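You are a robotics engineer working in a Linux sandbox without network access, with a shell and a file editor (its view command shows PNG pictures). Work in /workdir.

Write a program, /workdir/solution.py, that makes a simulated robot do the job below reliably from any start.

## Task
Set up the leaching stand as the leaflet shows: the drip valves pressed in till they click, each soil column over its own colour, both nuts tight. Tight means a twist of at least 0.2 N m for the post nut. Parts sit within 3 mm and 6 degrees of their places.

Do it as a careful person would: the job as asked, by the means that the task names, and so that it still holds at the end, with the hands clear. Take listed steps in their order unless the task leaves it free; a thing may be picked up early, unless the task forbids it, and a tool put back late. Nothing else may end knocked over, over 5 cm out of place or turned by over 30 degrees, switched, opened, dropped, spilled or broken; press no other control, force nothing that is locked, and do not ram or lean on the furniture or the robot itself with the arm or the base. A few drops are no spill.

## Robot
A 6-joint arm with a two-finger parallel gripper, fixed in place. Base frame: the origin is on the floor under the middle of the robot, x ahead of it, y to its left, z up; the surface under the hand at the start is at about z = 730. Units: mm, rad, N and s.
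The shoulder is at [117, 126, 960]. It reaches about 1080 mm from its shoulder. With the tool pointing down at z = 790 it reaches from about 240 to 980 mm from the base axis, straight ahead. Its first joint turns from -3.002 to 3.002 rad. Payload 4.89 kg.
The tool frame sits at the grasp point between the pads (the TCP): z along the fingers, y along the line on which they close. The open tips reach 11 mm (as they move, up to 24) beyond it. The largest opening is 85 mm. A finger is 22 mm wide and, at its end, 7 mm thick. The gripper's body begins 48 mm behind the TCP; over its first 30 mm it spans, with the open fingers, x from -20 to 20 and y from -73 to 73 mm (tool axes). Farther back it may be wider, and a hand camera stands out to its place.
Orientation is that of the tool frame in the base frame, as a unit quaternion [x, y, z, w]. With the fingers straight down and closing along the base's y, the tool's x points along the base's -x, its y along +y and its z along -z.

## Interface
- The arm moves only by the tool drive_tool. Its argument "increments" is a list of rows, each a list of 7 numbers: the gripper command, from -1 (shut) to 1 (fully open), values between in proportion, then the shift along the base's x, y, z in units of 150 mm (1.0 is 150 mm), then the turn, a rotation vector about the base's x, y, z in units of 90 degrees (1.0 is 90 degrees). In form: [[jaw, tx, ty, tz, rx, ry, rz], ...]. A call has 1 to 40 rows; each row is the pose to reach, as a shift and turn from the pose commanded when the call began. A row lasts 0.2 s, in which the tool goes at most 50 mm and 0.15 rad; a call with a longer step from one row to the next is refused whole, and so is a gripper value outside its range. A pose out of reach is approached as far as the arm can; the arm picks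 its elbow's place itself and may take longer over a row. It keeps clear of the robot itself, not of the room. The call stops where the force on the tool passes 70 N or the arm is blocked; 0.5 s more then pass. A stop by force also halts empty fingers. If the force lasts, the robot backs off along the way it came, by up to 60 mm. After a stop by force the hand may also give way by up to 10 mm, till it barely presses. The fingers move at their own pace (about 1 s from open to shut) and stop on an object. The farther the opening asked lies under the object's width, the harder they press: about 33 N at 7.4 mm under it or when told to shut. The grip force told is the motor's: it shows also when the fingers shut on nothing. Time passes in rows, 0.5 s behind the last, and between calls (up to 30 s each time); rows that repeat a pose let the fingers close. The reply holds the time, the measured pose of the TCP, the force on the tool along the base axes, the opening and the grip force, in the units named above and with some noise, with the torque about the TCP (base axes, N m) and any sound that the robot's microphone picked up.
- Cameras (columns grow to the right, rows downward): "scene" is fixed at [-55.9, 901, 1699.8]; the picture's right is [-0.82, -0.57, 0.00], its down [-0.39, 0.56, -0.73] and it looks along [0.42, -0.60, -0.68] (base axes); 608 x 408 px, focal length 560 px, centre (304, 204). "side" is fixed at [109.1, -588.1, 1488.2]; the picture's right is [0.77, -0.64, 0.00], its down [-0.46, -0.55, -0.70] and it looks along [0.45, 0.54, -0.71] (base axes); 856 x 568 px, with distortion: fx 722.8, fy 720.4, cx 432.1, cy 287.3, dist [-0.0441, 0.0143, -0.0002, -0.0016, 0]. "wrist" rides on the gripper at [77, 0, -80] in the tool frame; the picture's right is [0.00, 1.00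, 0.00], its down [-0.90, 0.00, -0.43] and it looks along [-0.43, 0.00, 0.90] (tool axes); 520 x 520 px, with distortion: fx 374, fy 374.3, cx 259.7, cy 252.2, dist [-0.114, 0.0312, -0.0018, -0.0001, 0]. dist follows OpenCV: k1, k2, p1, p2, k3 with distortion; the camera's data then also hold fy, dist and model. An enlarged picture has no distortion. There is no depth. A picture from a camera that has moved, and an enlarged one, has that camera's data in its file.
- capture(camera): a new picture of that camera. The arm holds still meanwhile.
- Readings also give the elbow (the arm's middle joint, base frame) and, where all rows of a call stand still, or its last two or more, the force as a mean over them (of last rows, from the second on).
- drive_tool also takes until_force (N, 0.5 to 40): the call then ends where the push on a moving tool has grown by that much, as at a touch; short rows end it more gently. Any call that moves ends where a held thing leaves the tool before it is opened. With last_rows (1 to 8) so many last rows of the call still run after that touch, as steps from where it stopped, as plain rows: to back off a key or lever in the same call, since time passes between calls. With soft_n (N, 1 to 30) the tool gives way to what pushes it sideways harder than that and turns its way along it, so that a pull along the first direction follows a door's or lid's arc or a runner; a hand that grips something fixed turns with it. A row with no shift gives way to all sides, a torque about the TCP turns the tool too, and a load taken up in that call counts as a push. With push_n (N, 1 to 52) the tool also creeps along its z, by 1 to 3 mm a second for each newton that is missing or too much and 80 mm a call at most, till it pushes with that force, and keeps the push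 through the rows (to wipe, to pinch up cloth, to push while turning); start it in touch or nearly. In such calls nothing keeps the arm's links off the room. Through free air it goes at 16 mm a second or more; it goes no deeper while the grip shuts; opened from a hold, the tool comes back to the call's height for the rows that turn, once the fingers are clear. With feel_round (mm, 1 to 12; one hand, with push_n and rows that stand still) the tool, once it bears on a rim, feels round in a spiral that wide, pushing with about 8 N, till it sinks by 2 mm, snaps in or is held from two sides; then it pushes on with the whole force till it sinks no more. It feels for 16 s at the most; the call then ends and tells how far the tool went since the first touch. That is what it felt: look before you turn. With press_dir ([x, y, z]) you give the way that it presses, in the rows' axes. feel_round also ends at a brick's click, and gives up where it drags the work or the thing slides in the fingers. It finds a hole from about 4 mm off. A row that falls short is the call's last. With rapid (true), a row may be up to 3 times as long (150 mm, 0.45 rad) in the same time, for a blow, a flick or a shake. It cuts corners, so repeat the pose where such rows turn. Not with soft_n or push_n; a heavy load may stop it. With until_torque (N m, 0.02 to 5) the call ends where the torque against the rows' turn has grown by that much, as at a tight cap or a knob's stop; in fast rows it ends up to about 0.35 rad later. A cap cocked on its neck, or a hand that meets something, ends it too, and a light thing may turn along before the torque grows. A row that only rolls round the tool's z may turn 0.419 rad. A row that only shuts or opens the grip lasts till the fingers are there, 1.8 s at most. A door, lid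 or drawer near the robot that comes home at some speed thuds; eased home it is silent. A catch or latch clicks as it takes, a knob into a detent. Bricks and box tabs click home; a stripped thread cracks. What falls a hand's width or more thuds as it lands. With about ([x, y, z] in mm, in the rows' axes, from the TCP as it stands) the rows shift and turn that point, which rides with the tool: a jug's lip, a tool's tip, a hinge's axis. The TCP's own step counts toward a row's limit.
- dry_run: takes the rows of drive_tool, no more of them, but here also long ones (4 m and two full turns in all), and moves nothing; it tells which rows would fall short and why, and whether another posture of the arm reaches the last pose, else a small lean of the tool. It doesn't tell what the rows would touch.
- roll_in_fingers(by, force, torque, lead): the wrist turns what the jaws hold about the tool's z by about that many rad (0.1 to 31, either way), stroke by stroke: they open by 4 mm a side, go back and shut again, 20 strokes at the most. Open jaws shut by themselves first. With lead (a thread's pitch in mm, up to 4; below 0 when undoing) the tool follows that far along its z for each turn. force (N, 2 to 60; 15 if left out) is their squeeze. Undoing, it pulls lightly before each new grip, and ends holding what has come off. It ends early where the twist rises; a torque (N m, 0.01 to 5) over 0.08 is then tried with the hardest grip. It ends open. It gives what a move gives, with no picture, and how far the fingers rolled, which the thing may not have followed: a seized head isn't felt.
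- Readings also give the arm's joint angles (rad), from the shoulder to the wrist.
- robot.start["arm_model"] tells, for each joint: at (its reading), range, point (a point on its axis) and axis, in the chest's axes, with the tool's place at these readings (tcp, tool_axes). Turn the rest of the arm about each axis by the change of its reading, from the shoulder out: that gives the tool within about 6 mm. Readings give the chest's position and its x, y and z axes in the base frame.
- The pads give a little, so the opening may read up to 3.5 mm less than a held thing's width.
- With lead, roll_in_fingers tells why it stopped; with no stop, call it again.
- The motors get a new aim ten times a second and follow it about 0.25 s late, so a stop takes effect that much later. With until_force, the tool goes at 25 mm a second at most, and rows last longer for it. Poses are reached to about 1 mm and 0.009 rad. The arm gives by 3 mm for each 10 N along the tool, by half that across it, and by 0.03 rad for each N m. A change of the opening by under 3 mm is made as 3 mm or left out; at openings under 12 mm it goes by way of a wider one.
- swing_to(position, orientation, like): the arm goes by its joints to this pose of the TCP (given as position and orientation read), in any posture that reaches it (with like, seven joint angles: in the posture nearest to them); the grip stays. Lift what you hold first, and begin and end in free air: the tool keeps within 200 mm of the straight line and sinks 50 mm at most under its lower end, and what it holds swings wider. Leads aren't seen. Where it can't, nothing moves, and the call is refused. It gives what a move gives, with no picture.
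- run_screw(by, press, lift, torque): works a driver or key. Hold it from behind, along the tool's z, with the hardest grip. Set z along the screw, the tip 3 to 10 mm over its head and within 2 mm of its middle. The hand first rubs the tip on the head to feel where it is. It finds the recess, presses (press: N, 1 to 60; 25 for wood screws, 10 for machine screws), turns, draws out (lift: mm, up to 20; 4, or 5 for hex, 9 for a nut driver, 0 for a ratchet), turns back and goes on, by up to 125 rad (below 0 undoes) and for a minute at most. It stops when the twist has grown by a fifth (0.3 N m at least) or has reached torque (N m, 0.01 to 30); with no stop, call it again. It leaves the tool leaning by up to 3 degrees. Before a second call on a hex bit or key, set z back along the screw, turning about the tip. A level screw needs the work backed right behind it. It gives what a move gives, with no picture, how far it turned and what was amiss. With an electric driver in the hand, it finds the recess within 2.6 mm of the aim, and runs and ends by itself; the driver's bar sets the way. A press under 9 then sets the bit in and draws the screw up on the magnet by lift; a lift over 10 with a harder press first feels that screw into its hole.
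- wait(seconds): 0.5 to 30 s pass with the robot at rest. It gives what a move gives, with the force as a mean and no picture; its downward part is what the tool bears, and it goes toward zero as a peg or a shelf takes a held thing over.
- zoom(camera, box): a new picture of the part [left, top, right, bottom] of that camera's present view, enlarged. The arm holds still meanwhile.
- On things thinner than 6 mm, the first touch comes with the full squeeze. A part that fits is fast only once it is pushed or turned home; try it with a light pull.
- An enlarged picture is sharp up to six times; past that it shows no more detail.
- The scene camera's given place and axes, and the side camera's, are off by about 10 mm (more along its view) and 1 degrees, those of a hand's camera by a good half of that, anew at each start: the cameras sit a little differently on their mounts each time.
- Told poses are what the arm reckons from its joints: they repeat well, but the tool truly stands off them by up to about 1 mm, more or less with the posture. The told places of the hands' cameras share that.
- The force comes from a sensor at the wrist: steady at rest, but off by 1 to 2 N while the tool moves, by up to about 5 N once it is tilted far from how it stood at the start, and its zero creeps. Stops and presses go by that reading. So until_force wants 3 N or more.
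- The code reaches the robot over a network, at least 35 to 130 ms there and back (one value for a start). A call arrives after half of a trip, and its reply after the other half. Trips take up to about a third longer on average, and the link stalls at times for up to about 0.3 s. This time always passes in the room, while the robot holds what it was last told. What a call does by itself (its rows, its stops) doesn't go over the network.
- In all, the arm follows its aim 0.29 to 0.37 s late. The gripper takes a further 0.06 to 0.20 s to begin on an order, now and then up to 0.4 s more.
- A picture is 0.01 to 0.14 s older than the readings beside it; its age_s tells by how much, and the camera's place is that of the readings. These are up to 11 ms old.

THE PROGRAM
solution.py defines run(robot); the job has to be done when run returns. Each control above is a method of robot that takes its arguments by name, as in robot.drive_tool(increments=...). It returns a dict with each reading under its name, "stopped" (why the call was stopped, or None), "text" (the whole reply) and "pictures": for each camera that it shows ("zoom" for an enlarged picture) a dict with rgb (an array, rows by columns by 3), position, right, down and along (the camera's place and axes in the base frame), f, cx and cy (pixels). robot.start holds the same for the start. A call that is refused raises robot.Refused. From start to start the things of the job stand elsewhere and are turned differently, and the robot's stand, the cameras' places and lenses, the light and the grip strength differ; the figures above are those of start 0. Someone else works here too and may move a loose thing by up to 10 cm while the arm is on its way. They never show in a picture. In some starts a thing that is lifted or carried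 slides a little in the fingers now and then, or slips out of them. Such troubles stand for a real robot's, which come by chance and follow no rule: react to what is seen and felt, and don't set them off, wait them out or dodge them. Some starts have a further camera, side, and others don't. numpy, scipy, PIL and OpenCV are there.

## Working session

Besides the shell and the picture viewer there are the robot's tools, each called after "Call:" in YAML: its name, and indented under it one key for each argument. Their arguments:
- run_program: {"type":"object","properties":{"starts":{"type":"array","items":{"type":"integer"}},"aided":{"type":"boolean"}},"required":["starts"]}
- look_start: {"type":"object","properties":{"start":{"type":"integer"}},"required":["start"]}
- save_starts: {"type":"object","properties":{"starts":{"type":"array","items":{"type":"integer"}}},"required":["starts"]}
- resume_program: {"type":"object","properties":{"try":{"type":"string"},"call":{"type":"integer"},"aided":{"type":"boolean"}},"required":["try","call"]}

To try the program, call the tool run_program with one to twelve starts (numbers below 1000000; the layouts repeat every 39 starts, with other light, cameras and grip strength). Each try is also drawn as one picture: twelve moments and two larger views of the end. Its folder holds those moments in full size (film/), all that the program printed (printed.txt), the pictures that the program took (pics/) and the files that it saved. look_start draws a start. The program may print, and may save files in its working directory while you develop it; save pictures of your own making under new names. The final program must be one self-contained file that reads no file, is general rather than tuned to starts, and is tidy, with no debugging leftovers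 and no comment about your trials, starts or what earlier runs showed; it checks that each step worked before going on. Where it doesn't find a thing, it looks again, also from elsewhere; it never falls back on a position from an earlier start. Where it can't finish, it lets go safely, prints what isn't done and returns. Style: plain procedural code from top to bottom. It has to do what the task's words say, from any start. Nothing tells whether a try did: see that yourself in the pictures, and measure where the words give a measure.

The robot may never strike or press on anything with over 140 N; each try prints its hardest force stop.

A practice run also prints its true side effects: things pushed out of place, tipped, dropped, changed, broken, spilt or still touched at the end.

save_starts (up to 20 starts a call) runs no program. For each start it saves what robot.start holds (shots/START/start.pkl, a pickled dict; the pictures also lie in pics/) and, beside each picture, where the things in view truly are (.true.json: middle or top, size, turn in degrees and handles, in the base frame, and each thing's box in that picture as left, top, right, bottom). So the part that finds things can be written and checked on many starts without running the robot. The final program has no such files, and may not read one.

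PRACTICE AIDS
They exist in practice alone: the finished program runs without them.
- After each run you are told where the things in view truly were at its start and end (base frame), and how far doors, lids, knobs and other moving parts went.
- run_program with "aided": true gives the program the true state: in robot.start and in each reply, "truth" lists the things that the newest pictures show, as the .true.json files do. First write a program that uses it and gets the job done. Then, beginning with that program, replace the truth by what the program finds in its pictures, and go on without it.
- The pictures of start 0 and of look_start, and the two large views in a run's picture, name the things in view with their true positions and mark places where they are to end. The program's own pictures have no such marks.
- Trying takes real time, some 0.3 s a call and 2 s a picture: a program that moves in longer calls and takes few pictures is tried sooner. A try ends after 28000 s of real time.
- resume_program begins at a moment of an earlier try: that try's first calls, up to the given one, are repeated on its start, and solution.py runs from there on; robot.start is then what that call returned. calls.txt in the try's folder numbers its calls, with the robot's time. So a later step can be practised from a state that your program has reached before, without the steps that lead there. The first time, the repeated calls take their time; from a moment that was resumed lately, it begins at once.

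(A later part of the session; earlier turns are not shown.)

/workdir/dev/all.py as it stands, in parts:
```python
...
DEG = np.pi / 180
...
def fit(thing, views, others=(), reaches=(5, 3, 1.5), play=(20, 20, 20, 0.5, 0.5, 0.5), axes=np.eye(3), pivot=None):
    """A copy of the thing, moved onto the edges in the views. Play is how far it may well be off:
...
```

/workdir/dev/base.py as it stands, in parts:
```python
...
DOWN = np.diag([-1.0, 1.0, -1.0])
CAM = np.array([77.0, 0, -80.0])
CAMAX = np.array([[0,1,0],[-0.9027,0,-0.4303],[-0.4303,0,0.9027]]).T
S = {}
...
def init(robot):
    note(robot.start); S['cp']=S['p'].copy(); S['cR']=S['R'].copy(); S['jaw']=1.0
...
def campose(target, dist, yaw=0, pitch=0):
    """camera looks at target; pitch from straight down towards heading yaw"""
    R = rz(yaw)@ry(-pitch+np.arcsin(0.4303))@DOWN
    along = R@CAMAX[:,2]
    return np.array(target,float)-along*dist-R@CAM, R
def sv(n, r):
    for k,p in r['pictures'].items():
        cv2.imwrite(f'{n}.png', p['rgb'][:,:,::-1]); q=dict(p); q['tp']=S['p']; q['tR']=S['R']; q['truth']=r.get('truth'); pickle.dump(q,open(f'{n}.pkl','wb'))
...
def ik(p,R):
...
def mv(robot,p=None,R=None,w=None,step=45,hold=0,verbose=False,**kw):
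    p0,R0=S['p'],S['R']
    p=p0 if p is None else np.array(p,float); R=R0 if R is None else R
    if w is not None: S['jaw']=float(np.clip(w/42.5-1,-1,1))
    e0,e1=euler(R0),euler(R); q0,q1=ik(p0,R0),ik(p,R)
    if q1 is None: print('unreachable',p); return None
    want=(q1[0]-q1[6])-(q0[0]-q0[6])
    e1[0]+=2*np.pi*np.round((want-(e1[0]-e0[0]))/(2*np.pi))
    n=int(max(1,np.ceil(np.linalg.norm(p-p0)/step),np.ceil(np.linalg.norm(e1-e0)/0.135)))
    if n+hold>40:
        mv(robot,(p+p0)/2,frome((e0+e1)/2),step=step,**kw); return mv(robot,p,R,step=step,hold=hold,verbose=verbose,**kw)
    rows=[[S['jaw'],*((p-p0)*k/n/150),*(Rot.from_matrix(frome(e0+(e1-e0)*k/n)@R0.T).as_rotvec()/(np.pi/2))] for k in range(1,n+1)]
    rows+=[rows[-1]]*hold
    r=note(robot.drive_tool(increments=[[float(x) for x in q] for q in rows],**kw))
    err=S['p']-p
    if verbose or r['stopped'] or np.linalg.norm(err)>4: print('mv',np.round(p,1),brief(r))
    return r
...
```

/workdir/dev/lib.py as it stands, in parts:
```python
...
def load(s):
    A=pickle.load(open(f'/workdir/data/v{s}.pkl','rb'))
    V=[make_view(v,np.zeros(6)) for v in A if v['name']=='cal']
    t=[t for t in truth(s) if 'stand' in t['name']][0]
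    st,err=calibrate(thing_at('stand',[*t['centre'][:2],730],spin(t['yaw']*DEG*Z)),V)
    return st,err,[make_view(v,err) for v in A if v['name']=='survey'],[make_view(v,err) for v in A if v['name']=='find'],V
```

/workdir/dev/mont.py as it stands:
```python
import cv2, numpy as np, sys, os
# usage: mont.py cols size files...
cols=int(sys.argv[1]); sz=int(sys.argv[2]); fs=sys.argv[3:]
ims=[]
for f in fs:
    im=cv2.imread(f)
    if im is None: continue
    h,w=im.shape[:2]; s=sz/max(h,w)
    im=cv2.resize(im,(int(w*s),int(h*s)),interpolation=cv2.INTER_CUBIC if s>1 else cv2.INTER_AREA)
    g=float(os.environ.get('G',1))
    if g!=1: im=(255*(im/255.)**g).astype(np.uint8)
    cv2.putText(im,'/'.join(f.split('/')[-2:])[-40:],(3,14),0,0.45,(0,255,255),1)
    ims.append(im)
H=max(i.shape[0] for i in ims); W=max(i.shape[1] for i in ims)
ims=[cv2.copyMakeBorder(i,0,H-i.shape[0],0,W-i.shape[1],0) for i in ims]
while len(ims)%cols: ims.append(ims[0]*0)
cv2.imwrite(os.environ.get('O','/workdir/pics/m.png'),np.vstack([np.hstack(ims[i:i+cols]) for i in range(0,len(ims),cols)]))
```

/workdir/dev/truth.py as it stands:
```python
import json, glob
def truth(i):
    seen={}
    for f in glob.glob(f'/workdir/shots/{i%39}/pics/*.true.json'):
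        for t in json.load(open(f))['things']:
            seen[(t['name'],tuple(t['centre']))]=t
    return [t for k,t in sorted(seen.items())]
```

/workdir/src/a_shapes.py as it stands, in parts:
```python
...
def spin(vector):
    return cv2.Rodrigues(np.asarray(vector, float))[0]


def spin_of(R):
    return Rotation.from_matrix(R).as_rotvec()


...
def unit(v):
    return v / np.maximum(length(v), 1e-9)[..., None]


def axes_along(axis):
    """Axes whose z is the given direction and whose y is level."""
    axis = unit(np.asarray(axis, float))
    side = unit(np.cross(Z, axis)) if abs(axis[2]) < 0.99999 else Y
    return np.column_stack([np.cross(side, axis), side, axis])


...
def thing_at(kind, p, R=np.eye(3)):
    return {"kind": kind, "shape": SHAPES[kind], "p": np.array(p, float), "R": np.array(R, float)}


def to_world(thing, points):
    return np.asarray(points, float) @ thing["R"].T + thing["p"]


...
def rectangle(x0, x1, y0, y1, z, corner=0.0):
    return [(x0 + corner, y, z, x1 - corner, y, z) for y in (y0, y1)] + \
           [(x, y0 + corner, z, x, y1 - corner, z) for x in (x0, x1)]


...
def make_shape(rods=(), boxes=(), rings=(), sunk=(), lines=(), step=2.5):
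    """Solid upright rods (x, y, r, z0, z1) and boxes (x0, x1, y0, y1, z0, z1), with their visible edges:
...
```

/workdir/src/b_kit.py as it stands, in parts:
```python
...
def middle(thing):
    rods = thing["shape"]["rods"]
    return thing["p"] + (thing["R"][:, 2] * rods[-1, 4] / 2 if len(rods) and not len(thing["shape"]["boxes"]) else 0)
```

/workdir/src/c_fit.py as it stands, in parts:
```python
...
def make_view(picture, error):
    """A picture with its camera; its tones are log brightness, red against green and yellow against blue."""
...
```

View /workdir/pics/m.png

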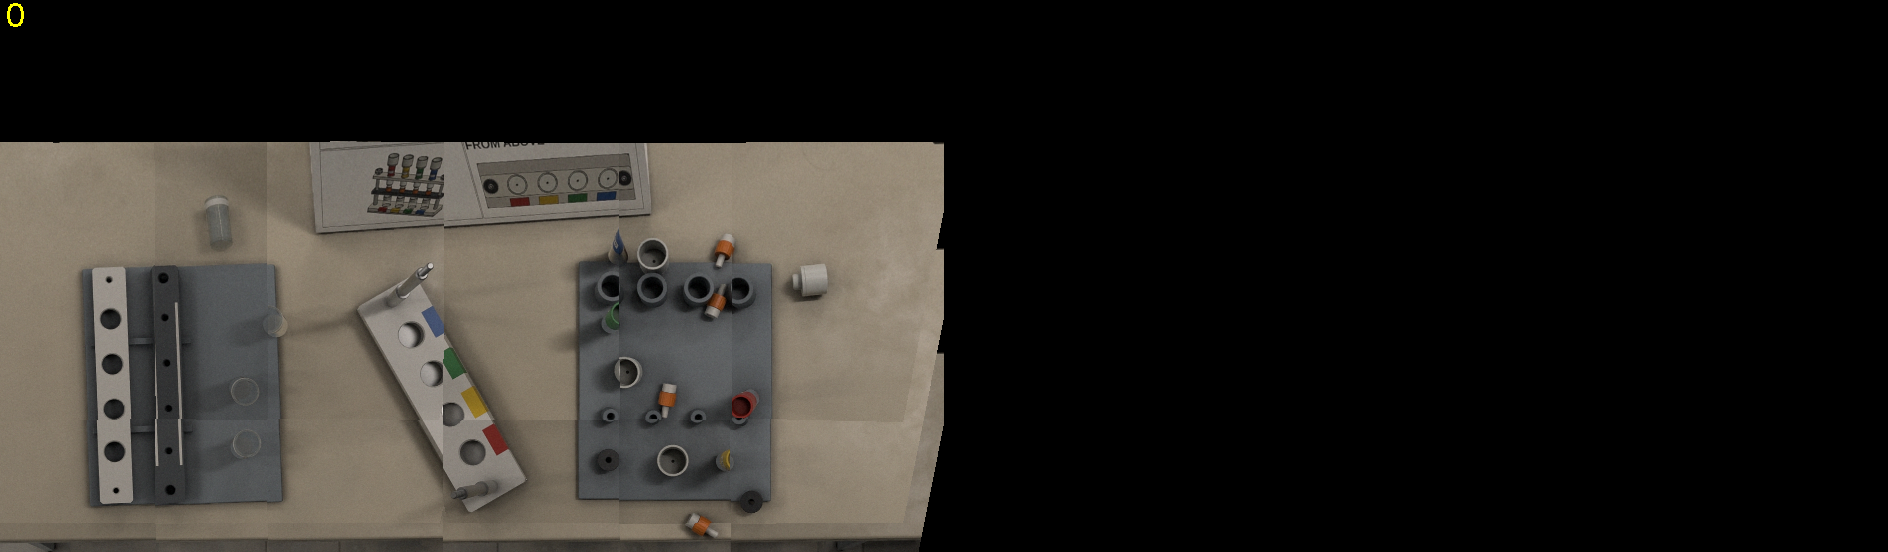

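```bash
cd /workdir/dev; cat t1.py tri.py; python -c "
from truth import truth
import collections
C=collections.defaultdict(list)
for s in range(26):
    for t in truth(s):
        n=t['name'].split()[-1]
        C[n].append(t['tilt'])
for n in C: print(n, sorted(collections.Counter(C[n]).items()))
"
```

```text
from lib import *
def L(n,err,run='006_start0'): return make_view(pickle.load(open(f'/workdir/runs/{run}/{n}.pkl','rb')),err)
st,err,V,F,C=load(0)
print(st['p'],err)
B=[L('bar_top',err)]
def T(shape,p,yaw): return dict(kind='x',shape=shape,p=np.array(p,float),R=spin(yaw*DEG*Z))
g=lambda t,W,**k: gradient_on(dict(t,shape=make_shape()),make_shape(**k),W)
gb=fit(T(make_shape(boxes=[(-145,145,-20,20,0,10)],lines=rectangle(-145,145,-20,20,10,5)),[541,479,745],2),V+B); print(gb['p'],spin_of(gb['R'])/DEG,gb['support'])
print('g holes',peaks2(lambda r,z:g(gb,B,rings=[(x,0,r,z) for x in STATIONS]),np.arange(11,15,.1),np.arange(7,11.5,.5)),peaks2(lambda r,z:g(gb,B,rings=[(x,0,r,z) for x in POSTS]),np.arange(2,6,.1),np.arange(7,11.5,.5)))
vb=fit(T(make_shape(boxes=[(-145,145,-18,18,0,12)],lines=rectangle(-100,100,-16,-13,12)+rectangle(-100,100,13,16,12),sunk=[(x,0,4.1,11) for x in STATIONS]+[(x,0,5.7,11) for x in POSTS]),[543,409,745],2),V+B); print(vb['p'],spin_of(vb['R'])/DEG,vb['support'])
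print('v holes',peaks2(lambda r,z:g(vb,B,rings=[(x,0,r,z) for x in STATIONS]),np.arange(3,7,.1),np.arange(9,13.5,.5)),peaks2(lambda r,z:g(vb,B,rings=[(x,0,r,z) for x in POSTS]),np.arange(4,9,.1),np.arange(9,13.5,.5)))
print('lines',peaks1(lambda y:g(vb,B,lines=[(-90,k*y,12,90,k*y,12) for k in (-1,1)]),np.arange(11,19,.1)),peaks1(lambda x:g(vb,B,lines=[(-x,k*13.5,12,-x,k*15.5,12) for k in (-1,1)]),np.arange(90,110,.1),1))
mt=fit(T(make_shape(boxes=[(-148,148,-120,120,0,8)],lines=rectangle(-148,148,-120,120,8,5),step=6),[544,-224,730],0),V,reaches=(10,6,3),play=(20,20,1e-3,1e-4,1e-4,.2)); print(mt['p'],spin_of(mt['R'])/DEG,mt['support'])
print('mat',peaks2(lambda x,z:g(mt,V,lines=[(k*x,-100,z,k*x,100,z) for k in (-1,1)]),np.arange(140,156,.5),np.arange(0,10,1),2),peaks2(lambda x,z:g(mt,V,lines=[(-100,k*x,z,100,k*x,z) for k in (-1,1)]),np.arange(114,126,.5),np.arange(0,10,1),2))
H=[L(n,err) for n in ('hold_side','hold2_side','valve_a','valve_top','cuplie_a')]
for x,r,ri,h in ((502,10,4.5,18),(660,17,12.5,25)):
    for y in (-142,-197,-252,-307):
        t=fit(T(make_shape(rings=[(0,0,r,h),(0,0,ri,h)]),[x,y,738],0),V,reaches=(8,5,3,1.5),play=(20,20,20,1e-4,1e-4,1e-4))
        print(to_local(mt,t['p']+h*Z),round(t['support'],2),peaks1(lambda q:g(t,V+H,rings=[(0,0,q,h)]),np.arange(3,20,.1)))
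m2=fit(T(make_shape(boxes=[(-148,148,-120,120,0,8)],lines=rectangle(-148,148,-120,120,8,5),step=6),[543,391,730],2),V,reaches=(10,6,3),play=(20,20,1e-3,1e-4,1e-4,.2)); print(m2['p'],spin_of(m2['R'])/DEG,m2['support'])
print('mat2',peaks2(lambda x,z:g(m2,V,lines=[(k*x,-100,z,k*x,100,z) for k in (-1,1)]),np.arange(140,156,.5),np.arange(0,10,1),2),peaks2(lambda x,z:g(m2,V,lines=[(-100,k*x,z,100,k*x,z) for k in (-1,1)]),np.arange(114,126,.5),np.arange(0,10,1),2))
print('bars in mat',to_local(m2,vb['p']),to_local(m2,gb['p']))
for px in ((52,365),(52,390),(458,352),(458,378)): print('rail',to_local(m2,ray_to_height(B[0],px,745)))
# leaflet
for s in (0,6,8,11,22,25):
    st,err,V,F,C=load(s)
    if s==0: ims=[]
    ims.append(overlay(F[0],[st]))
tile(ims,3)
import pickle,numpy as np,cv2,sys
# rectified side profile of an upright thing: plane through its axis facing the camera
def prof(f,c,half,z0,z1,s=8):
    v=pickle.load(open(f,'rb')); d=np.array([*c,0])-v['position']; d[2]=0; d/=np.linalg.norm(d); r=np.cross(d,[0,0,1])
    A,B=np.meshgrid(np.arange(-half,half,1/s),np.arange(z1,z0,-1/s)); P=np.array([*c,0])+A[...,None]*r+B[...,None]*[0,0,1]
    D=P-v['position']; z=D@v['along']
    im=cv2.remap(v['rgb'],(v['cx']+v['f']*(D@v['right'])/z).astype('f'),(v['cy']+v['f']*(D@v['down'])/z).astype('f'),cv2.INTER_CUBIC)[:,:,::-1].copy()
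    return im
column [(0, 96), (68, 1), (90, 7)]
vial [(0, 72), (65, 1), (90, 21), (91, 10)]
valve [(90, 23), (92, 1), (96, 1), (97, 1)]
bar [(0, 51), (4, 1)]
stand [(0, 26)]
cup [(0, 88), (48, 4), (90, 11), (91, 1)]
```

```bash
cd /workdir/dev; cat > t2.py <<'EOF'
from lib import *
st,err,V,F,C=load(0)
out={'err':err,'stand':(st['p'],st['R'])}
def px(u,v): return np.array([1020-v/0.8,620-u/0.8])
T=[]
for (u,v),(u2,v2),z in (((668,398),(665,415),748),((701,526),(715,534),740),((724,249),(719,264),741),((716,301),(722,287),748)):
    c=px(u,v); a=unit(np.r_[c-px(u2,v2),0]); t=fit(thing_at('valve',np.r_[c,z]-24*a,axes_along(a)),V,reaches=(8,5,3,1.5,1.2)); T.append(t)
for (u,v) in ((608,460),(751,501)):
    T.append(fit(thing_at('nut',np.r_[px(u,v),738]),V,reaches=(8,5,3,1.5),play=(20,20,1e-3,1e-4,1e-4,1e-4)))
for t in truth(0):
    k=t['name'].split()[-1]
    if k in('vial','column','cup') and t['tilt']==0:
        T.append(fit(thing_at(k,[*t['centre'][:2],t['foot_top_z'][0]]),V,play=(20,20,1e-3,1e-4,1e-4,1e-4))); T[-1]['n']=t['name']
a=np.array([np.cos(6*DEG),np.sin(6*DEG),0]); T.append(fit(thing_at('vial',[743,344,745]-27.5*a,axes_along(a)),V))
a=np.array([np.cos(-85*DEG),np.sin(-85*DEG),0]); T.append(fit(thing_at('cup',[671,-393,748]-20*a,axes_along(a)),V))
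for t in T: print(t['kind'],t.get('n'),t['p'],t['R'][:,2],round(t['support'],2))
open('exp_data.py','w').write('ERR=np.array(%r)\nSTAND=thing_at("stand",%r,%r)\nPARTS=[%s]\n'%(err.tolist(),st['p'].tolist(),st['R'].tolist(),',\n'.join('thing_at(%r,%r,%r)'%(t['kind'],t['p'].tolist(),t['R'].tolist()) for t in T)))
print(st['p'],spin_of(st['R'])/DEG,err)
EOF
python t2.py
```

```text
valve None [ 502.6  -209.37  746.95] [ 0.98 -0.19 -0.01] 0.48
valve None [ 353.26 -278.54  739.81] [ 0.53  0.85 -0.02] 0.49
valve None [ 688.64 -278.7   741.58] [ 0.93 -0.36 -0.09] 0.51
valve None [ 665.41 -286.68  747.95] [-0.9   0.43 -0.04] 0.51
nut None [ 447.65 -139.77  738.  ] [ 0. -0.  1.] 0.51
nut None [ 398.54 -320.7   738.  ] [ 0. -0.  1.] 0.45
column blue soil column [ 704.28 -154.55  730.  ] [-0. -0.  1.] 0.48
vial collecting vial [464.98 315.47 738.  ] [-0.  0.  1.] 0.41
vial collecting vial [536.95 318.42 738.  ] [-0.  0.  1.] 0.37
vial collecting vial [617.97 274.9  738.  ] [-0.  0.  1.] 0.37
column green soil column [ 617.73 -144.18  738.  ] [-0. -0.  1.] 0.52
column red soil column [ 526.52 -317.61  738.  ] [-0.  0.  1.] 0.47
cup reservoir cup [ 446.84 -221.83  738.  ] [ 0. -0.  1.] 0.53
cup reservoir cup [ 559.51 -165.67  738.  ] [-0. -0.  1.] 0.54
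cup reservoir cup [ 693.73 -199.99  738.  ] [-0. -0.  1.] 0.47
column yellow soil column [ 446.28 -286.75  738.  ] [0. 0. 1.] 0.56
vial None [715.82 341.69 743.81] [ 0.99  0.1  -0.01] 0.37
cup None [ 670.18 -372.8   746.13] [ 0.08 -1.    0.01] 0.55
[530.95  67.04 729.42] [ 0.    0.   29.57] [ 1.07  3.04  4.64  0.   -0.01  0.  ]
```

```bash
cd /workdir/dev; cat > exp_common.py <<'EOF'
np.set_printoptions(precision=2,suppress=True,linewidth=170)
def short(r):
    return f"t{r['t']} p{r['position']} F{r['contact_force']} T{r['ft_torque']} w{r['width']} g{r['grasp_force']} " + ' | '.join(l for l in r['text'].split('\n') if not l.startswith(('chest','elbow','joint','orientation','t:','position','contact_force','ft_torque','width','grasp_force')))
def toolR(z,y):
    z=unit(np.array(z,float)); y=unit(y-z*(y@z)); return np.column_stack([np.cross(y,z),y,z])
def snap(robot,n,target=None,half=60):
    if target is None: box=[0,0,520,520]
    else:
        l=(target-(S['p']+S['R']@CAM))@(S['R']@CAMAX); u=l[:2]/l[2]*374+[260,252]; h=min(250,max(45,half/l[2]*374)); u=np.clip(u,h,520-h); box=[int(x) for x in (*(u-h),*(u+h))]
    r=robot.zoom(camera='wrist',box=box); sv(n,r); return make_view(r['pictures']['zoom'],ERR)
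def pick(robot,t,p,R,w,up=900,squeeze=0):
    mv(robot,[*S['p'][:2],max(S['p'][2],950)])
    mv(robot,[*p[:2],950],R,w=w); mv(robot,p+[0,0,40],R); mv(robot,p,R,step=10,hold=1,until_force=10)
    r=mv(robot,p,R,w=squeeze,hold=5); print('grip',short(r))
    H=(S['R'].T@(t['p']-S['p']),S['R'].T@t['R'])
    mv(robot,p+[0,0,30],R,step=10); r=mv(robot,[*p[:2],950],R,hold=2); print('lifted',short(r))
    return H
def held(t,H): return dict(t,p=S['p']+S['R']@H[0],R=S['R']@H[1])
def refit(robot,t,H,n):
    h=held(t,H); v=snap(robot,n,middle(h),50); f=fit(h,[v],reaches=(3,2,1.2),play=(3,.3,3,.01,.1,.01),axes=S['R'])
    print('refit',(f['p']-h['p'])@S['R'],spin_of(f['R']@h['R'].T)@S['R']/DEG,f['support'])
    return (S['R'].T@(f['p']-S['p']),S['R'].T@f['R'])
def steps(robot,n,d,lim,R=None):
    p=S['p'].copy(); R=S['R']
    for k in range(n):
        r=mv(robot,p+[0,0,-d*(k+1)],R,hold=2); print(' ',short(r))
        if abs(r['contact_force'][2])>lim: break
SX,SY=STAND['R'][:,0],STAND['R'][:,1]
EOF
cat > e1.py <<'EOF'
def run(robot):
    init(robot)
    for k,i in enumerate((7,8,9)):
        t=PARTS[i]; H=pick(robot,t,t['p']+[0,0,53],DOWN,50)
        if k==0: refit(robot,t,H,'vial_held')
        R=toolR(-Z,SY); g=to_world(STAND,[STATIONS[k],0,10]); p=g-R@H[0]
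        mv(robot,[*p[:2],950],R); mv(robot,p+[0,0,25],R,hold=2)
        if k==0: snap(robot,'vial_hover',g+[0,0,20],70)
        r=mv(robot,p-[0,0,3],R,step=4,until_force=8); print('in',p,short(r))
        r=mv(robot,w=50,hold=3); print(short(r)); mv(robot,[*p[:2],950],R)
    t=PARTS[16]; a=t['R'][:,2]; a=unit(a*[1,1,0]); 
    tl=35*DEG
    R=toolR(-np.cos(tl)*Z-np.sin(tl)*a,np.cross(Z,a)); 
    c=middle(t); c[2]=730+1.5+11*np.sin(tl)+23.7*np.cos(tl); c+=a*12
    print(ik(c,R))
    H=pick(robot,t,c,R,50); H=refit(robot,t,H,'vial2_held')
    ax=H[1][:,2]; ang=np.arccos(-ax[2]); print('angle',ang/DEG,ax)
    R=toolR(-np.cos(ang)*Z+np.sin(ang)*(-SY),SX); 
    if (R@ax)[2]<0.9: R=toolR(R[:,2],-SX)
    R=spin(np.cross(R@ax,Z))@R
    g=to_world(STAND,[STATIONS[3],0,10]); p=g-R@H[0]; print(R@ax,ik(p,R))
    mv(robot,[*p[:2],950],R); mv(robot,p+[0,0,25],R,hold=2); snap(robot,'vial2_hover',g+[0,0,20],70)
    r=mv(robot,p-[0,0,3],R,step=4,until_force=8); print('in',p,short(r))
    r=mv(robot,w=42,hold=3); print(short(r)); mv(robot,p-R[:,2]*60,R); mv(robot,[*S['p'][:2],950],R)
    # valve bar
    b=dict(p=np.array([543,409,745.]),R=spin(2*DEG*Z),shape=make_shape(boxes=[(-145,145,-18,18,0,12)],lines=rectangle(-100,100,-16.4,-13,12)+rectangle(-100,100,13,16.4,12),sunk=[(x,0,4.1,11) for x in STATIONS]+[(x,0,5.8,11) for x in POSTS]))
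    V=[]
    for yaw in (0,90):
        p,R=campose(b['p'],280,yaw*DEG,10*DEG); mv(robot,p,R,hold=2); V.append(snap(robot,'bar%d'%yaw,b['p'],160))
    b=fit(b,V); print(b['p'],spin_of(b['R'])/DEG,b['support'])
    H=pick(robot,b,b['p']+[0,0,21],toolR(-Z,b['R'][:,1]),50)
    Rb=STAND['R']; R=Rb@H[1].T; g=to_world(STAND,[0,0,72]); p=g-R@H[0]
    mv(robot,[*p[:2],950],R); mv(robot,p+[0,0,90],R,hold=2); snap(robot,'bar_hover'); snap(robot,'bar_hover1',to_world(STAND,[-130,0,155]),40); snap(robot,'bar_hover2',to_world(STAND,[130,0,155]),40)
    r=mv(robot,p-[0,0,3],R,step=5,until_force=8); print('in',p,short(r))
    sv('side',robot.capture(camera='side'))
EOF
cat > mk.sh <<'EOF'
#!/bin/bash
cd /workdir; cat src/*.py dev/base.py dev/exp_data.py dev/exp_common.py dev/$1 > solution.py
EOF
chmod +x mk.sh; ./mk.sh e1.py
```

```text
(no output)
```

Call:
run_program:
  starts: [0]
  aided: true

```text
start 0: the program crashed; ended at 63 s after 39 calls; force stops 0; side effects: none; picture: runs/010_start0/film.png
truly, at the start (base frame, mm): leaching stand middle [531.0, 67.0, 807.0], turned 29.0 degrees; collecting vial middle [465.0, 316.0, 765.0], turned 14.0 degrees; collecting vial middle [537.0, 319.0, 765.0], turned 46.0 degrees; collecting vial middle [743.0, 344.0, 745.0], turned 96.0 degrees; collecting vial middle [618.0, 275.0, 765.0], turned -165.0 degrees; valve bar middle [543.0, 409.0, 751.0], turned 2.0 degrees; guide bar middle [541.0, 479.0, 750.0], turned 2.0 degrees; red soil column middle [526.0, -317.0, 779.0], turned 156.0 degrees; reservoir cup middle [447.0, -221.0, 758.0], turned -97.0 degrees; yellow soil column middle [446.0, -286.0, 779.0], turned -135.0 degrees; reservoir cup middle [694.0, -200.0, 758.0], turned 84.0 degrees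; green soil column middle [618.0, -144.0, 779.0], turned 90.0 degrees; reservoir cup middle [559.0, -166.0, 758.0], turned 163.0 degrees; blue soil column middle [704.0, -155.0, 772.0], turned 160.0 degrees; reservoir cup middle [671.0, -393.0, 747.0], turned 5.0 degrees; drip valve middle [708.0, -287.0, 741.0], turned 71.0 degrees
truly, at the end (base frame, mm): leaching stand middle [531.0, 67.0, 807.0], turned 29.0 degrees; collecting vial middle [459.0, 27.0, 766.0], turned 44.0 degrees; collecting vial middle [611.0, 357.0, 765.0], turned 47.0 degrees; collecting vial middle [743.0, 344.0, 745.0], turned 96.0 degrees; collecting vial middle [555.0, 81.0, 766.0], turned -136.0 degrees; valve bar middle [543.0, 409.0, 751.0], turned 2.0 degrees; guide bar middle [541.0, 479.0, 750.0], turned 2.0 degrees; red soil column middle [526.0, -317.0, 779.0], turned 156.0 degrees; reservoir cup middle [447.0, -221.0, 758.0], turned -97.0 degrees; yellow soil column middle [446.0, -286.0, 779.0], turned -135.0 degrees; reservoir cup middle [694.0, -200.0, 758.0], turned 84.0 degrees; green soil column middle [618.0, -144.0, 779.0], turned 90.0 degrees; reservoir cup middle [559.0, -166.0, 758.0], turned 163.0 degrees; blue soil column middle [704.0, -155.0, 772.0], turned 160.0 degrees; reservoir cup middle [671.0, -393.0, 747.0], turned 5.0 degrees; drip valve middle [708.0, -287.0, 741.0], turned 71.0 degrees
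asp_force: 32.7 | stopped in row 7: the force on the tool changed by as much as was asked; the commanded pose now lies on the row's line, as far along as the tool got
in [459.4   26.82 792.52] t17.4 p[459.7, 26.8, 803.0] F[-0.3, 0.1, -0.1] T[0.01, -0.06, -0.01] w29.9 g32.7 stopped in row 7: the force on the tool changed by as much as was asked; the commanded pose now lies on the row's line, as far along as the tool got
t19.2 p[459.9, 26.7, 802.6] F[-0.2, 0.4, 0.0] T[-0.06, -0.04, 0.0] w49.6 g0.0 mean force: [-0.18, 0.34, 0.0]
grip t29.2 p[536.5, 318.4, 790.6] F[-0.3, 0.3, 0.0] T[-0.03, -0.02, 0.01] w0.0 g26.0 mean force: [-0.2, 0.24, 0.11]
lifted t32.3 p[536.9, 318.4, 949.6] F[-0.2, 0.3, -0.5] T[-0.04, -0.04, 0.0] w0.0 g26.3 mean force: [-0.45, -0.03, 0.28]
in [506.89  53.24 792.02] t38.0 p[507.7, 52.9, 788.8] F[-0.4, 0.2, 0.7] T[-0.02, -0.05, 0.01] w0.0 g25.7 
t40.2 p[507.7, 52.9, 788.9] F[-0.4, 0.1, 0.4] T[-0.01, -0.05, 0.01] w49.6 g0.1 mean force: [-0.36, 0.13, 0.46]
grip t50.0 p[618.3, 274.9, 791.6] F[-0.7, 0.5, 0.5] T[-0.07, -0.1, 0.02] w29.9 g32.1 mean force: [-0.55, 0.45, 0.34]
lifted t52.9 p[617.7, 274.6, 950.5] F[0.1, 0.3, -0.6] T[-0.03, 0.02, 0.0] w29.9 g32.6 mean force: [-0.54, 0.17, -0.04]
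in [555.06  80.72 793.02] t58.5 p[555.6, 81.1, 791.6] F[-1.4, 0.2, 3.9] T[-0.02, -0.05, 0.01] w29.9 g32.5 
t60.4 p[555.4, 81.1, 790.2] F[-0.3, 0.5, -0.1] T[-0.05, -0.04, 0.01] w49.6 g0.2 mean force: [-0.44, 0.43, 0.57]
None
unreachable [755.11 345.75 950.  ]
unreachable [755.11 345.75 797.22]
unreachable [755.11 345.75 757.22]
unreachable [755.11 345.75 757.22]
Traceback (most recent call last):
  File "solution.py", line 454, in run
    H=pick(robot,t,c,R,50); H=refit(robot,t,H,'vial2_held')
  File "solution.py", line 424, in pick
    r=mv(robot,p,R,w=squeeze,hold=5); print('grip',short(r))
                                                   ~~~~~^^^
  File "solution.py", line 413, in short
    return f"t{r['t']} p{r['position']} F{r['contact_force']} T{r['ft_torque']} w{r['width']} g{r['grasp_force']} " + ' | '.join(l for l in r['text'].split('\n') if not l.startswith(('chest','elbow','joint','orientation','t:','position','contact_force','ft_torque','width','grasp_force')))
               ~^^^^^
TypeError: 'NoneType' object is not subscriptable
```

```bash
cd /workdir; head -c 1500 runs/010_start0/printed.txt; echo; tail -5 runs/010_start0/calls.txt | cut -c1-250; python dev/mont.py 2 500 runs/010_start0/vial_held.png runs/010_start0/vial_hover.png
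```

```text
grip t8.8 p[465.4, 315.8, 791.1] F[-0.6, 0.2, 0.5] T[-0.02, -0.07, 0.01] w29.9 g33.0 mean force: [-0.55, 0.21, 0.42]
lifted t11.7 p[465.2, 315.3, 950.3] F[0.2, 0.3, -0.5] T[-0.04, 0.01, 0.0] w29.9 g32.8 mean force: [-0.64, 0.19, 0.18]
refit [-0.43  0.21  1.47] [ 0.18 -0.    0.  ] 0.5496681813877171
mv [459.4  26.8 789.5] t: 17.4 | position: [459.7, 26.8, 803.0] | contact_force: [-0.3, 0.1, -0.1] | ft_torque: [0.01, -0.06, -0.01] | width: 29.9 | grasp_force: 32.7 | stopped in row 7: the force on the tool changed by as much as was asked; the commanded pose now lies on the row's line, as far along as the tool got
in [459.4   26.82 792.52] t17.4 p[459.7, 26.8, 803.0] F[-0.3, 0.1, -0.1] T[0.01, -0.06, -0.01] w29.9 g32.7 stopped in row 7: the force on the tool changed by as much as was asked; the commanded pose now lies on the row's line, as far along as the tool got
t19.2 p[459.9, 26.7, 802.6] F[-0.2, 0.4, 0.0] T[-0.06, -0.04, 0.0] w49.6 g0.0 mean force: [-0.18, 0.34, 0.0]
grip t29.2 p[536.5, 318.4, 790.6] F[-0.3, 0.3, 0.0] T[-0.03, -0.02, 0.01] w0.0 g26.0 mean force: [-0.2, 0.24, 0.11]
lifted t32.3 p[536.9, 318.4, 949.6] F[-0.2, 0.3, -0.5] T[-0.04, -0.04, 0.0] w0.0 g26.3 mean force: [-0.45, -0.03, 0.28]
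in [506.89  53.24 792.02] t38.0 p[507.7, 52.9, 788.8] F[-0.4, 0.2, 0.7] T[-0.02, -0.05, 0.01] w0.0 g25.7 
t40.2 p[507.7, 52.9, 788.9] F[-0.4, 0.1, 0.4] T[-0.01, -0.05, 0.01] w49.6 g0.1 mean force: [-0.36, 0.13, 0.46]
grip t50.0 p[618.3, 274.9, 791.6] F[-0.7, 0.5, 0.5] T[-0.07, -0.
35 56.3 s drive_tool
36 58.5 s drive_tool
37 60.4 s drive_tool
38 61.8 s drive_tool
39 62.6 s drive_tool
```

View /workdir/pics/m.png

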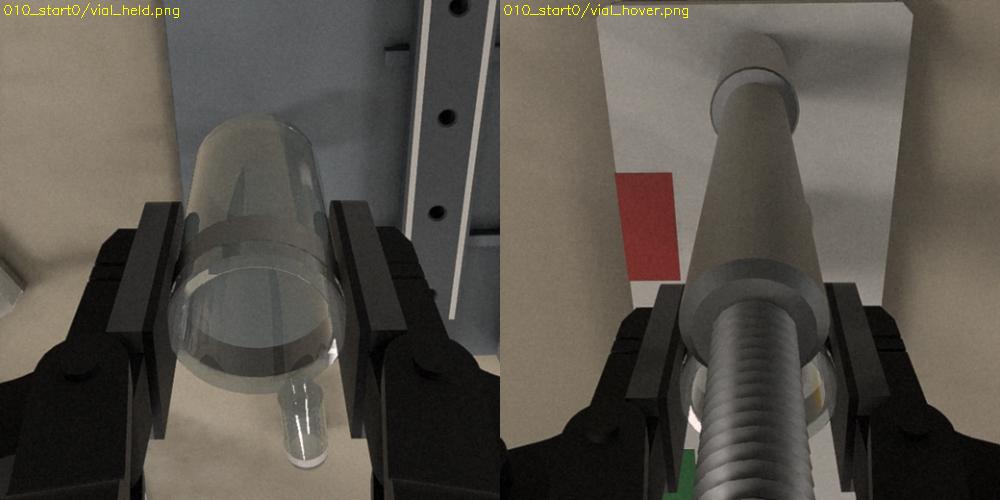

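```bash
cd /workdir/dev; cat > e2.py <<'EOF'
def run(robot):
    init(robot)
    # probe the camera bracket against the post with an empty hand
    R=toolR(-Z,SY); p=to_world(STAND,[STATIONS[0],0,80])
    mv(robot,[*p[:2],950],R,w=40); mv(robot,p,R,hold=2); steps(robot,8,2.5,5); mv(robot,[*p[:2],950],R)
    b=dict(p=np.array([543,409,745.]),R=spin(2*DEG*Z),shape=make_shape(boxes=[(-145,145,-18,18,0,12)],lines=rectangle(-100,100,-16.4,-13,12)+rectangle(-100,100,13,16.4,12),sunk=[(x,0,4.1,11) for x in STATIONS]+[(x,0,5.8,11) for x in POSTS]))
    V=[]
    for yaw in (0,90):
        p,R=campose(b['p'],280,yaw*DEG,10*DEG); mv(robot,p,R,hold=2,w=85); V.append(snap(robot,'bar%d'%yaw,b['p'],160))
    b=fit(b,V,play=(20,20,.3,.002,.002,.1)); print(b['p'],spin_of(b['R'])/DEG,b['support'])
    H=pick(robot,b,b['p']+[0,0,21],toolR(-Z,b['R'][:,1]),50)
    Rb=STAND['R']; R=Rb@H[1].T; g=to_world(STAND,[0,0,72]); p=g-R@H[0]
    mv(robot,[*p[:2],950],R); mv(robot,p+[0,0,90],R,hold=2); snap(robot,'bar_hover'); snap(robot,'bar_hover2',to_world(STAND,[130,0,155]),40)
    r=mv(robot,p-[0,0,3],R,step=5,until_force=8); print('in',p,short(r))
    sv('side',robot.zoom(camera='side',box=[250,120,500,370]))
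EOF
./mk.sh e2.py
```

```text
(no output)
```

Call:
run_program:
  starts: [0]
  aided: true

```text
start 0: the program ran to its end; ended at 40 s after 28 calls; force stops 0; side effects: leach valve bar is still touched; picture: runs/011_start0/film.png
truly, at the start (base frame, mm): leaching stand middle [531.0, 67.0, 807.0], turned 29.0 degrees; collecting vial middle [465.0, 316.0, 765.0], turned 14.0 degrees; collecting vial middle [537.0, 319.0, 765.0], turned 46.0 degrees; collecting vial middle [743.0, 344.0, 745.0], turned 96.0 degrees; collecting vial middle [618.0, 275.0, 765.0], turned -165.0 degrees; valve bar middle [543.0, 409.0, 751.0], turned 2.0 degrees; guide bar middle [541.0, 479.0, 750.0], turned 2.0 degrees; red soil column middle [526.0, -317.0, 779.0], turned 156.0 degrees; reservoir cup middle [447.0, -221.0, 758.0], turned -97.0 degrees; yellow soil column middle [446.0, -286.0, 779.0], turned -135.0 degrees; reservoir cup middle [694.0, -200.0, 758.0], turned 84.0 degrees; green soil column middle [618.0, -144.0, 779.0], turned 90.0 degrees; reservoir cup middle [559.0, -166.0, 758.0], turned 163.0 degrees; blue soil column middle [704.0, -155.0, 772.0], turned 160.0 degrees; reservoir cup middle [671.0, -393.0, 747.0], turned 5.0 degrees; drip valve middle [708.0, -287.0, 741.0], turned 71.0 degrees
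truly, at the end (base frame, mm): leaching stand middle [531.0, 67.0, 807.0], turned 29.0 degrees; collecting vial middle [465.0, 316.0, 765.0], turned 14.0 degrees; collecting vial middle [537.0, 319.0, 765.0], turned 46.0 degrees; collecting vial middle [743.0, 344.0, 745.0], turned 96.0 degrees; collecting vial middle [618.0, 275.0, 765.0], turned -165.0 degrees; valve bar middle [532.0, 67.0, 869.0], turned 29.0 degrees; guide bar middle [541.0, 479.0, 750.0], turned 2.0 degrees; red soil column middle [526.0, -317.0, 779.0], turned 156.0 degrees; reservoir cup middle [447.0, -221.0, 758.0], turned -97.0 degrees; yellow soil column middle [446.0, -286.0, 779.0], turned -135.0 degrees; reservoir cup middle [694.0, -200.0, 758.0], turned 84.0 degrees; green soil column middle [618.0, -144.0, 779.0], turned 90.0 degrees; reservoir cup middle [559.0, -166.0, 758.0], turned 163.0 degrees; blue soil column middle [704.0, -155.0, 772.0], turned 160.0 degrees; reservoir cup middle [671.0, -393.0, 747.0], turned 5.0 degrees; drip valve middle [708.0, -287.0, 741.0], turned 71.0 degrees
  t4.6 p[459.3, 25.6, 807.5] F[-0.2, 0.6, 0.3] T[-0.07, -0.04, 0.01] w40.0 g0.0 mean force: [-0.26, 0.47, 0.22]
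  t5.8 p[459.5, 25.8, 804.5] F[-0.5, 0.4, 0.0] T[-0.04, -0.07, 0.0] w40.0 g0.0 mean force: [-0.36, 0.46, 0.12]
  t7.0 p[459.2, 26.5, 801.6] F[-0.1, 0.0, 0.4] T[0.02, -0.01, 0.01] w40.0 g0.1 mean force: [0.07, 0.21, 0.38]
  t8.3 p[459.6, 25.7, 799.6] F[-0.4, 0.3, 0.3] T[-0.04, -0.05, 0.02] w40.0 g0.0 mean force: [-0.29, 0.2, 0.24]
  t9.5 p[459.0, 26.4, 796.4] F[0.0, 0.2, 0.2] T[-0.02, -0.02, 0.01] w40.0 g0.2 mean force: [0.01, 0.19, 0.09]
  t10.8 p[459.7, 25.8, 795.5] F[-0.1, -0.1, 0.0] T[0.02, -0.02, 0.01] w40.0 g0.1 mean force: [0.05, 0.02, -0.11]
  t12.0 p[459.6, 25.8, 791.2] F[-0.1, -0.3, 0.3] T[0.05, -0.03, 0.0] w40.0 g0.0 mean force: [0.1, -0.05, 0.33]
  t13.2 p[459.8, 25.7, 790.1] F[-0.2, 0.2, 0.4] T[-0.03, -0.05, 0.01] w40.0 g0.0 mean force: [-0.16, 0.08, 0.24]
[542.47 408.96 744.47] [-0.03  0.01  1.81] 0.843320054230802
grip t30.7 p[542.1, 408.6, 765.1] F[-0.5, 0.4, -0.1] T[-0.06, -0.07, 0.01] w36.0 g32.2 mean force: [-0.01, 0.33, 0.58]
lifted t34.0 p[542.7, 409.2, 949.4] F[-0.3, 0.4, -1.5] T[-0.04, -0.06, 0.0] w36.0 g32.5 mean force: [-0.58, 0.14, -1.0]
mv [530.8  66.5 819.1] t: 39.8 | position: [531.3, 66.6, 883.0] | contact_force: [-0.7, 0.2, -2.0] | ft_torque: [-0.03, -0.09, 0.0] | width: 36.0 | grasp_force: 33.0 | stopped in row 8: the force on the tool changed by as much as was asked; the commanded pose now lies on the row's line, as far along as the tool got
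in [530.8   66.54 822.05] t39.8 p[531.3, 66.6, 883.0] F[-0.7, 0.2, -2.0] T[-0.03, -0.09, 0.0] w36.0 g33.0 stopped in row 8: the force on the tool changed by as much as was asked; the commanded pose now lies on the row's line, as far along as the tool got
```

```bash
cd /workdir/dev; cat > e3.py <<'EOF'
def run(robot):
    init(robot); S['jaw']=-1.0
    R=S['R']; p=np.array([530.8,66.54,822.05])
    for k in range(3):
        r=mv(robot,p-[0,0,5],R,step=5,until_force=12); print('in',short(r))
    r=mv(robot,w=50,hold=3); print(short(r)); mv(robot,[*p[:2],950],R)
    t=PARTS[1]; a=unit(t['R'][:,2]*[1,1,0]); tl=45*DEG
    R=toolR(-np.cos(tl)*Z-np.sin(tl)*a,np.cross(Z,a))
    if R[2,0]<0: R=toolR(R[:,2],-R[:,1])
    c=to_world(t,[0,0,24]); c[2]=730+1.5+11*np.sin(tl)+24.4*np.cos(tl); c+=a*(24.4*np.sin(tl)-11*np.cos(tl))
    print(ik(c,R))
    H=pick(robot,t,c,R,36); H=refit(robot,t,H,'valve_held')
    ax=H[1][:,2]; ang=np.arccos(-ax[2]); print('angle',ang/DEG,ax)
    R=toolR(-np.cos(ang)*Z+np.sin(ang)*(-SY),SX); 
    if (R@ax)[2]<0.9: R=toolR(R[:,2],-SX)
    R=spin(np.cross(R@ax,Z))@R
    g=to_world(STAND,[STATIONS[1],0,68]); p=g-R@H[0]; print(R@ax,ik(p,R),p)
    mv(robot,[*p[:2],950],R); mv(robot,p+[0,0,20],R,hold=2); snap(robot,'valve_hover',g+[0,0,30],50)
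    steps(robot,18,2,40); snap(robot,'valve_in',g+[0,0,30],50)
    sv('side',robot.zoom(camera='side',box=[300,170,450,320]))
EOF
./mk.sh e3.py; sed -i "s/    if verbose or r\['stopped'\] or np.linalg.norm(err)>4: print('mv'/    if verbose or (not r['stopped'] and np.linalg.norm(err)>14): print('mv'/" base.py; ./mk.sh e3.py
```

```text
(no output)
```

Call:
resume_program:
  try: "011_start0"
  call: 27

```text
start 0: the program ran to its end; ended at 79 s after 27 calls; force stops 0; side effects: leach valve bar is still touched; leach valve3 is still touched; picture: runs/012_start0/film.png
truly, at the start (base frame, mm): leaching stand middle [531.0, 67.0, 807.0], turned 29.0 degrees; collecting vial middle [465.0, 316.0, 765.0], turned 14.0 degrees; collecting vial middle [537.0, 319.0, 765.0], turned 46.0 degrees; collecting vial middle [743.0, 344.0, 745.0], turned 96.0 degrees; collecting vial middle [618.0, 275.0, 765.0], turned -165.0 degrees; valve bar middle [543.0, 409.0, 751.0], turned 2.0 degrees; guide bar middle [541.0, 479.0, 750.0], turned 2.0 degrees; red soil column middle [526.0, -317.0, 779.0], turned 156.0 degrees; reservoir cup middle [447.0, -221.0, 758.0], turned -97.0 degrees; yellow soil column middle [446.0, -286.0, 779.0], turned -135.0 degrees; reservoir cup middle [694.0, -200.0, 758.0], turned 84.0 degrees; green soil column middle [618.0, -144.0, 779.0], turned 90.0 degrees; reservoir cup middle [559.0, -166.0, 758.0], turned 163.0 degrees; blue soil column middle [704.0, -155.0, 772.0], turned 160.0 degrees; reservoir cup middle [671.0, -393.0, 747.0], turned 5.0 degrees; drip valve middle [708.0, -287.0, 741.0], turned 71.0 degrees
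truly, at the end (base frame, mm): leaching stand middle [531.0, 67.0, 807.0], turned 29.0 degrees; collecting vial middle [465.0, 316.0, 765.0], turned 14.0 degrees; collecting vial middle [537.0, 319.0, 765.0], turned 46.0 degrees; collecting vial middle [743.0, 344.0, 745.0], turned 96.0 degrees; collecting vial middle [618.0, 275.0, 765.0], turned -165.0 degrees; valve bar middle [530.0, 67.0, 808.0], turned 29.0 degrees; guide bar middle [541.0, 479.0, 750.0], turned 2.0 degrees; red soil column middle [526.0, -317.0, 779.0], turned 156.0 degrees; reservoir cup middle [447.0, -221.0, 758.0], turned -97.0 degrees; yellow soil column middle [446.0, -286.0, 779.0], turned -135.0 degrees; reservoir cup middle [694.0, -200.0, 758.0], turned 84.0 degrees; green soil column middle [618.0, -144.0, 779.0], turned 90.0 degrees; reservoir cup middle [559.0, -166.0, 758.0], turned 163.0 degrees; blue soil column middle [704.0, -155.0, 772.0], turned 160.0 degrees; reservoir cup middle [671.0, -393.0, 747.0], turned 5.0 degrees; drip valve middle [708.0, -287.0, 741.0], turned 71.0 degrees
in t43.5 p[531.1, 66.9, 822.0] F[-1.1, 0.1, 0.9] T[-0.03, 0.01, -0.1] w36.0 g32.5 stopped in row 14: the force on the tool changed by as much as was asked; the commanded pose now lies on the row's line, as far along as the tool got
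in t44.7 p[530.9, 66.8, 822.1] F[-0.2, -0.3, -0.4] T[0.06, -0.11, -0.01] w36.0 g32.7 stopped in row 1: the force on the tool changed by as much as was asked; the commanded pose now lies on the row's line, as far along as the tool got
in t46.0 p[531.0, 66.9, 822.0] F[-0.2, 0.4, 0.3] T[0.09, -0.21, 0.05] w36.0 g32.4 stopped in row 2: the force on the tool changed by as much as was asked; the commanded pose now lies on the row's line, as far along as the tool got
t48.2 p[531.0, 67.0, 822.0] F[-0.4, 0.1, 0.6] T[-0.01, -0.07, 0.02] w50.3 g0.0 mean force: [-0.13, 0.13, 0.42]
[-0.58  0.59  0.    2.41  3.03  2.36 -1.61]
grip t58.2 p[370.8, -250.5, 756.9] F[1.6, -0.1, -1.4] T[-0.05, 0.25, -0.12] w19.2 g33.0 mean force: [1.63, -0.09, -1.48]
lifted t61.3 p[371.4, -249.8, 949.9] F[1.6, 0.1, -2.2] T[-0.14, 0.27, -0.13] w19.2 g32.7 mean force: [1.36, 0.43, -1.71]
refit [-0.61 -0.16  0.8 ] [ 0.23  0.63 -0.25] 0.6452063721583141
angle 46.72446336939096 [-0.73  0.   -0.69]
[0. 0. 1.] [0.24 0.45 0.   2.4  3.14 2.35 1.18] [497.42  70.03 830.03]
  t69.0 p[497.0, 69.4, 847.9] F[-1.8, 1.2, -0.3] T[-0.08, -0.21, 0.1] w19.2 g32.5 mean force: [-1.67, 1.21, -0.29]
  t70.2 p[497.1, 69.3, 846.1] F[-1.9, 1.1, -0.4] T[-0.08, -0.23, 0.13] w19.2 g32.4 mean force: [-1.92, 1.2, -0.19]
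  t71.5 p[497.2, 70.1, 845.1] F[-1.1, 0.8, 2.7] T[-0.07, -0.16, 0.09] w19.2 g32.7 mean force: [-1.13, 0.66, 2.79]
  t72.7 p[497.4, 70.0, 844.6] F[0.8, 1.5, 10.3] T[-0.17, -0.28, 0.13] w19.2 g33.0 mean force: [0.81, 1.47, 10.21]
  t74.0 p[497.4, 68.7, 839.0] F[0.4, 1.7, 5.2] T[-0.12, -0.26, 0.12] w19.2 g32.3 mean force: [2.48, 1.97, 14.28]
  t75.2 p[497.3, 69.0, 838.8] F[2.0, 0.1, 7.8] T[-0.15, -0.36, 0.21] w19.2 g33.0 mean force: [2.01, 0.17, 7.69]
  t76.4 p[497.2, 69.2, 838.6] F[1.0, -0.8, 16.5] T[-0.3, -0.28, 0.28] w19.2 g32.4 mean force: [1.04, -0.67, 15.97]
  t77.7 p[497.2, 69.2, 838.6] F[1.6, -4.6, 26.8] T[-0.47, -0.42, 0.2] w19.2 g33.0 mean force: [1.63, -4.68, 26.7]
  t78.9 p[497.1, 69.2, 838.5] F[-0.4, -6.3, 45.8] T[-0.72, -0.32, 0.23] w19.2 g33.3 mean force: [-0.43, -6.02, 45.46]
```

```bash
cd /workdir; r=runs/012_start0; G=0.8 python dev/mont.py 4 450 $r/valve_held.png $r/valve_hover.png $r/valve_in.png $r/side.png
```

```text
(no output)
```

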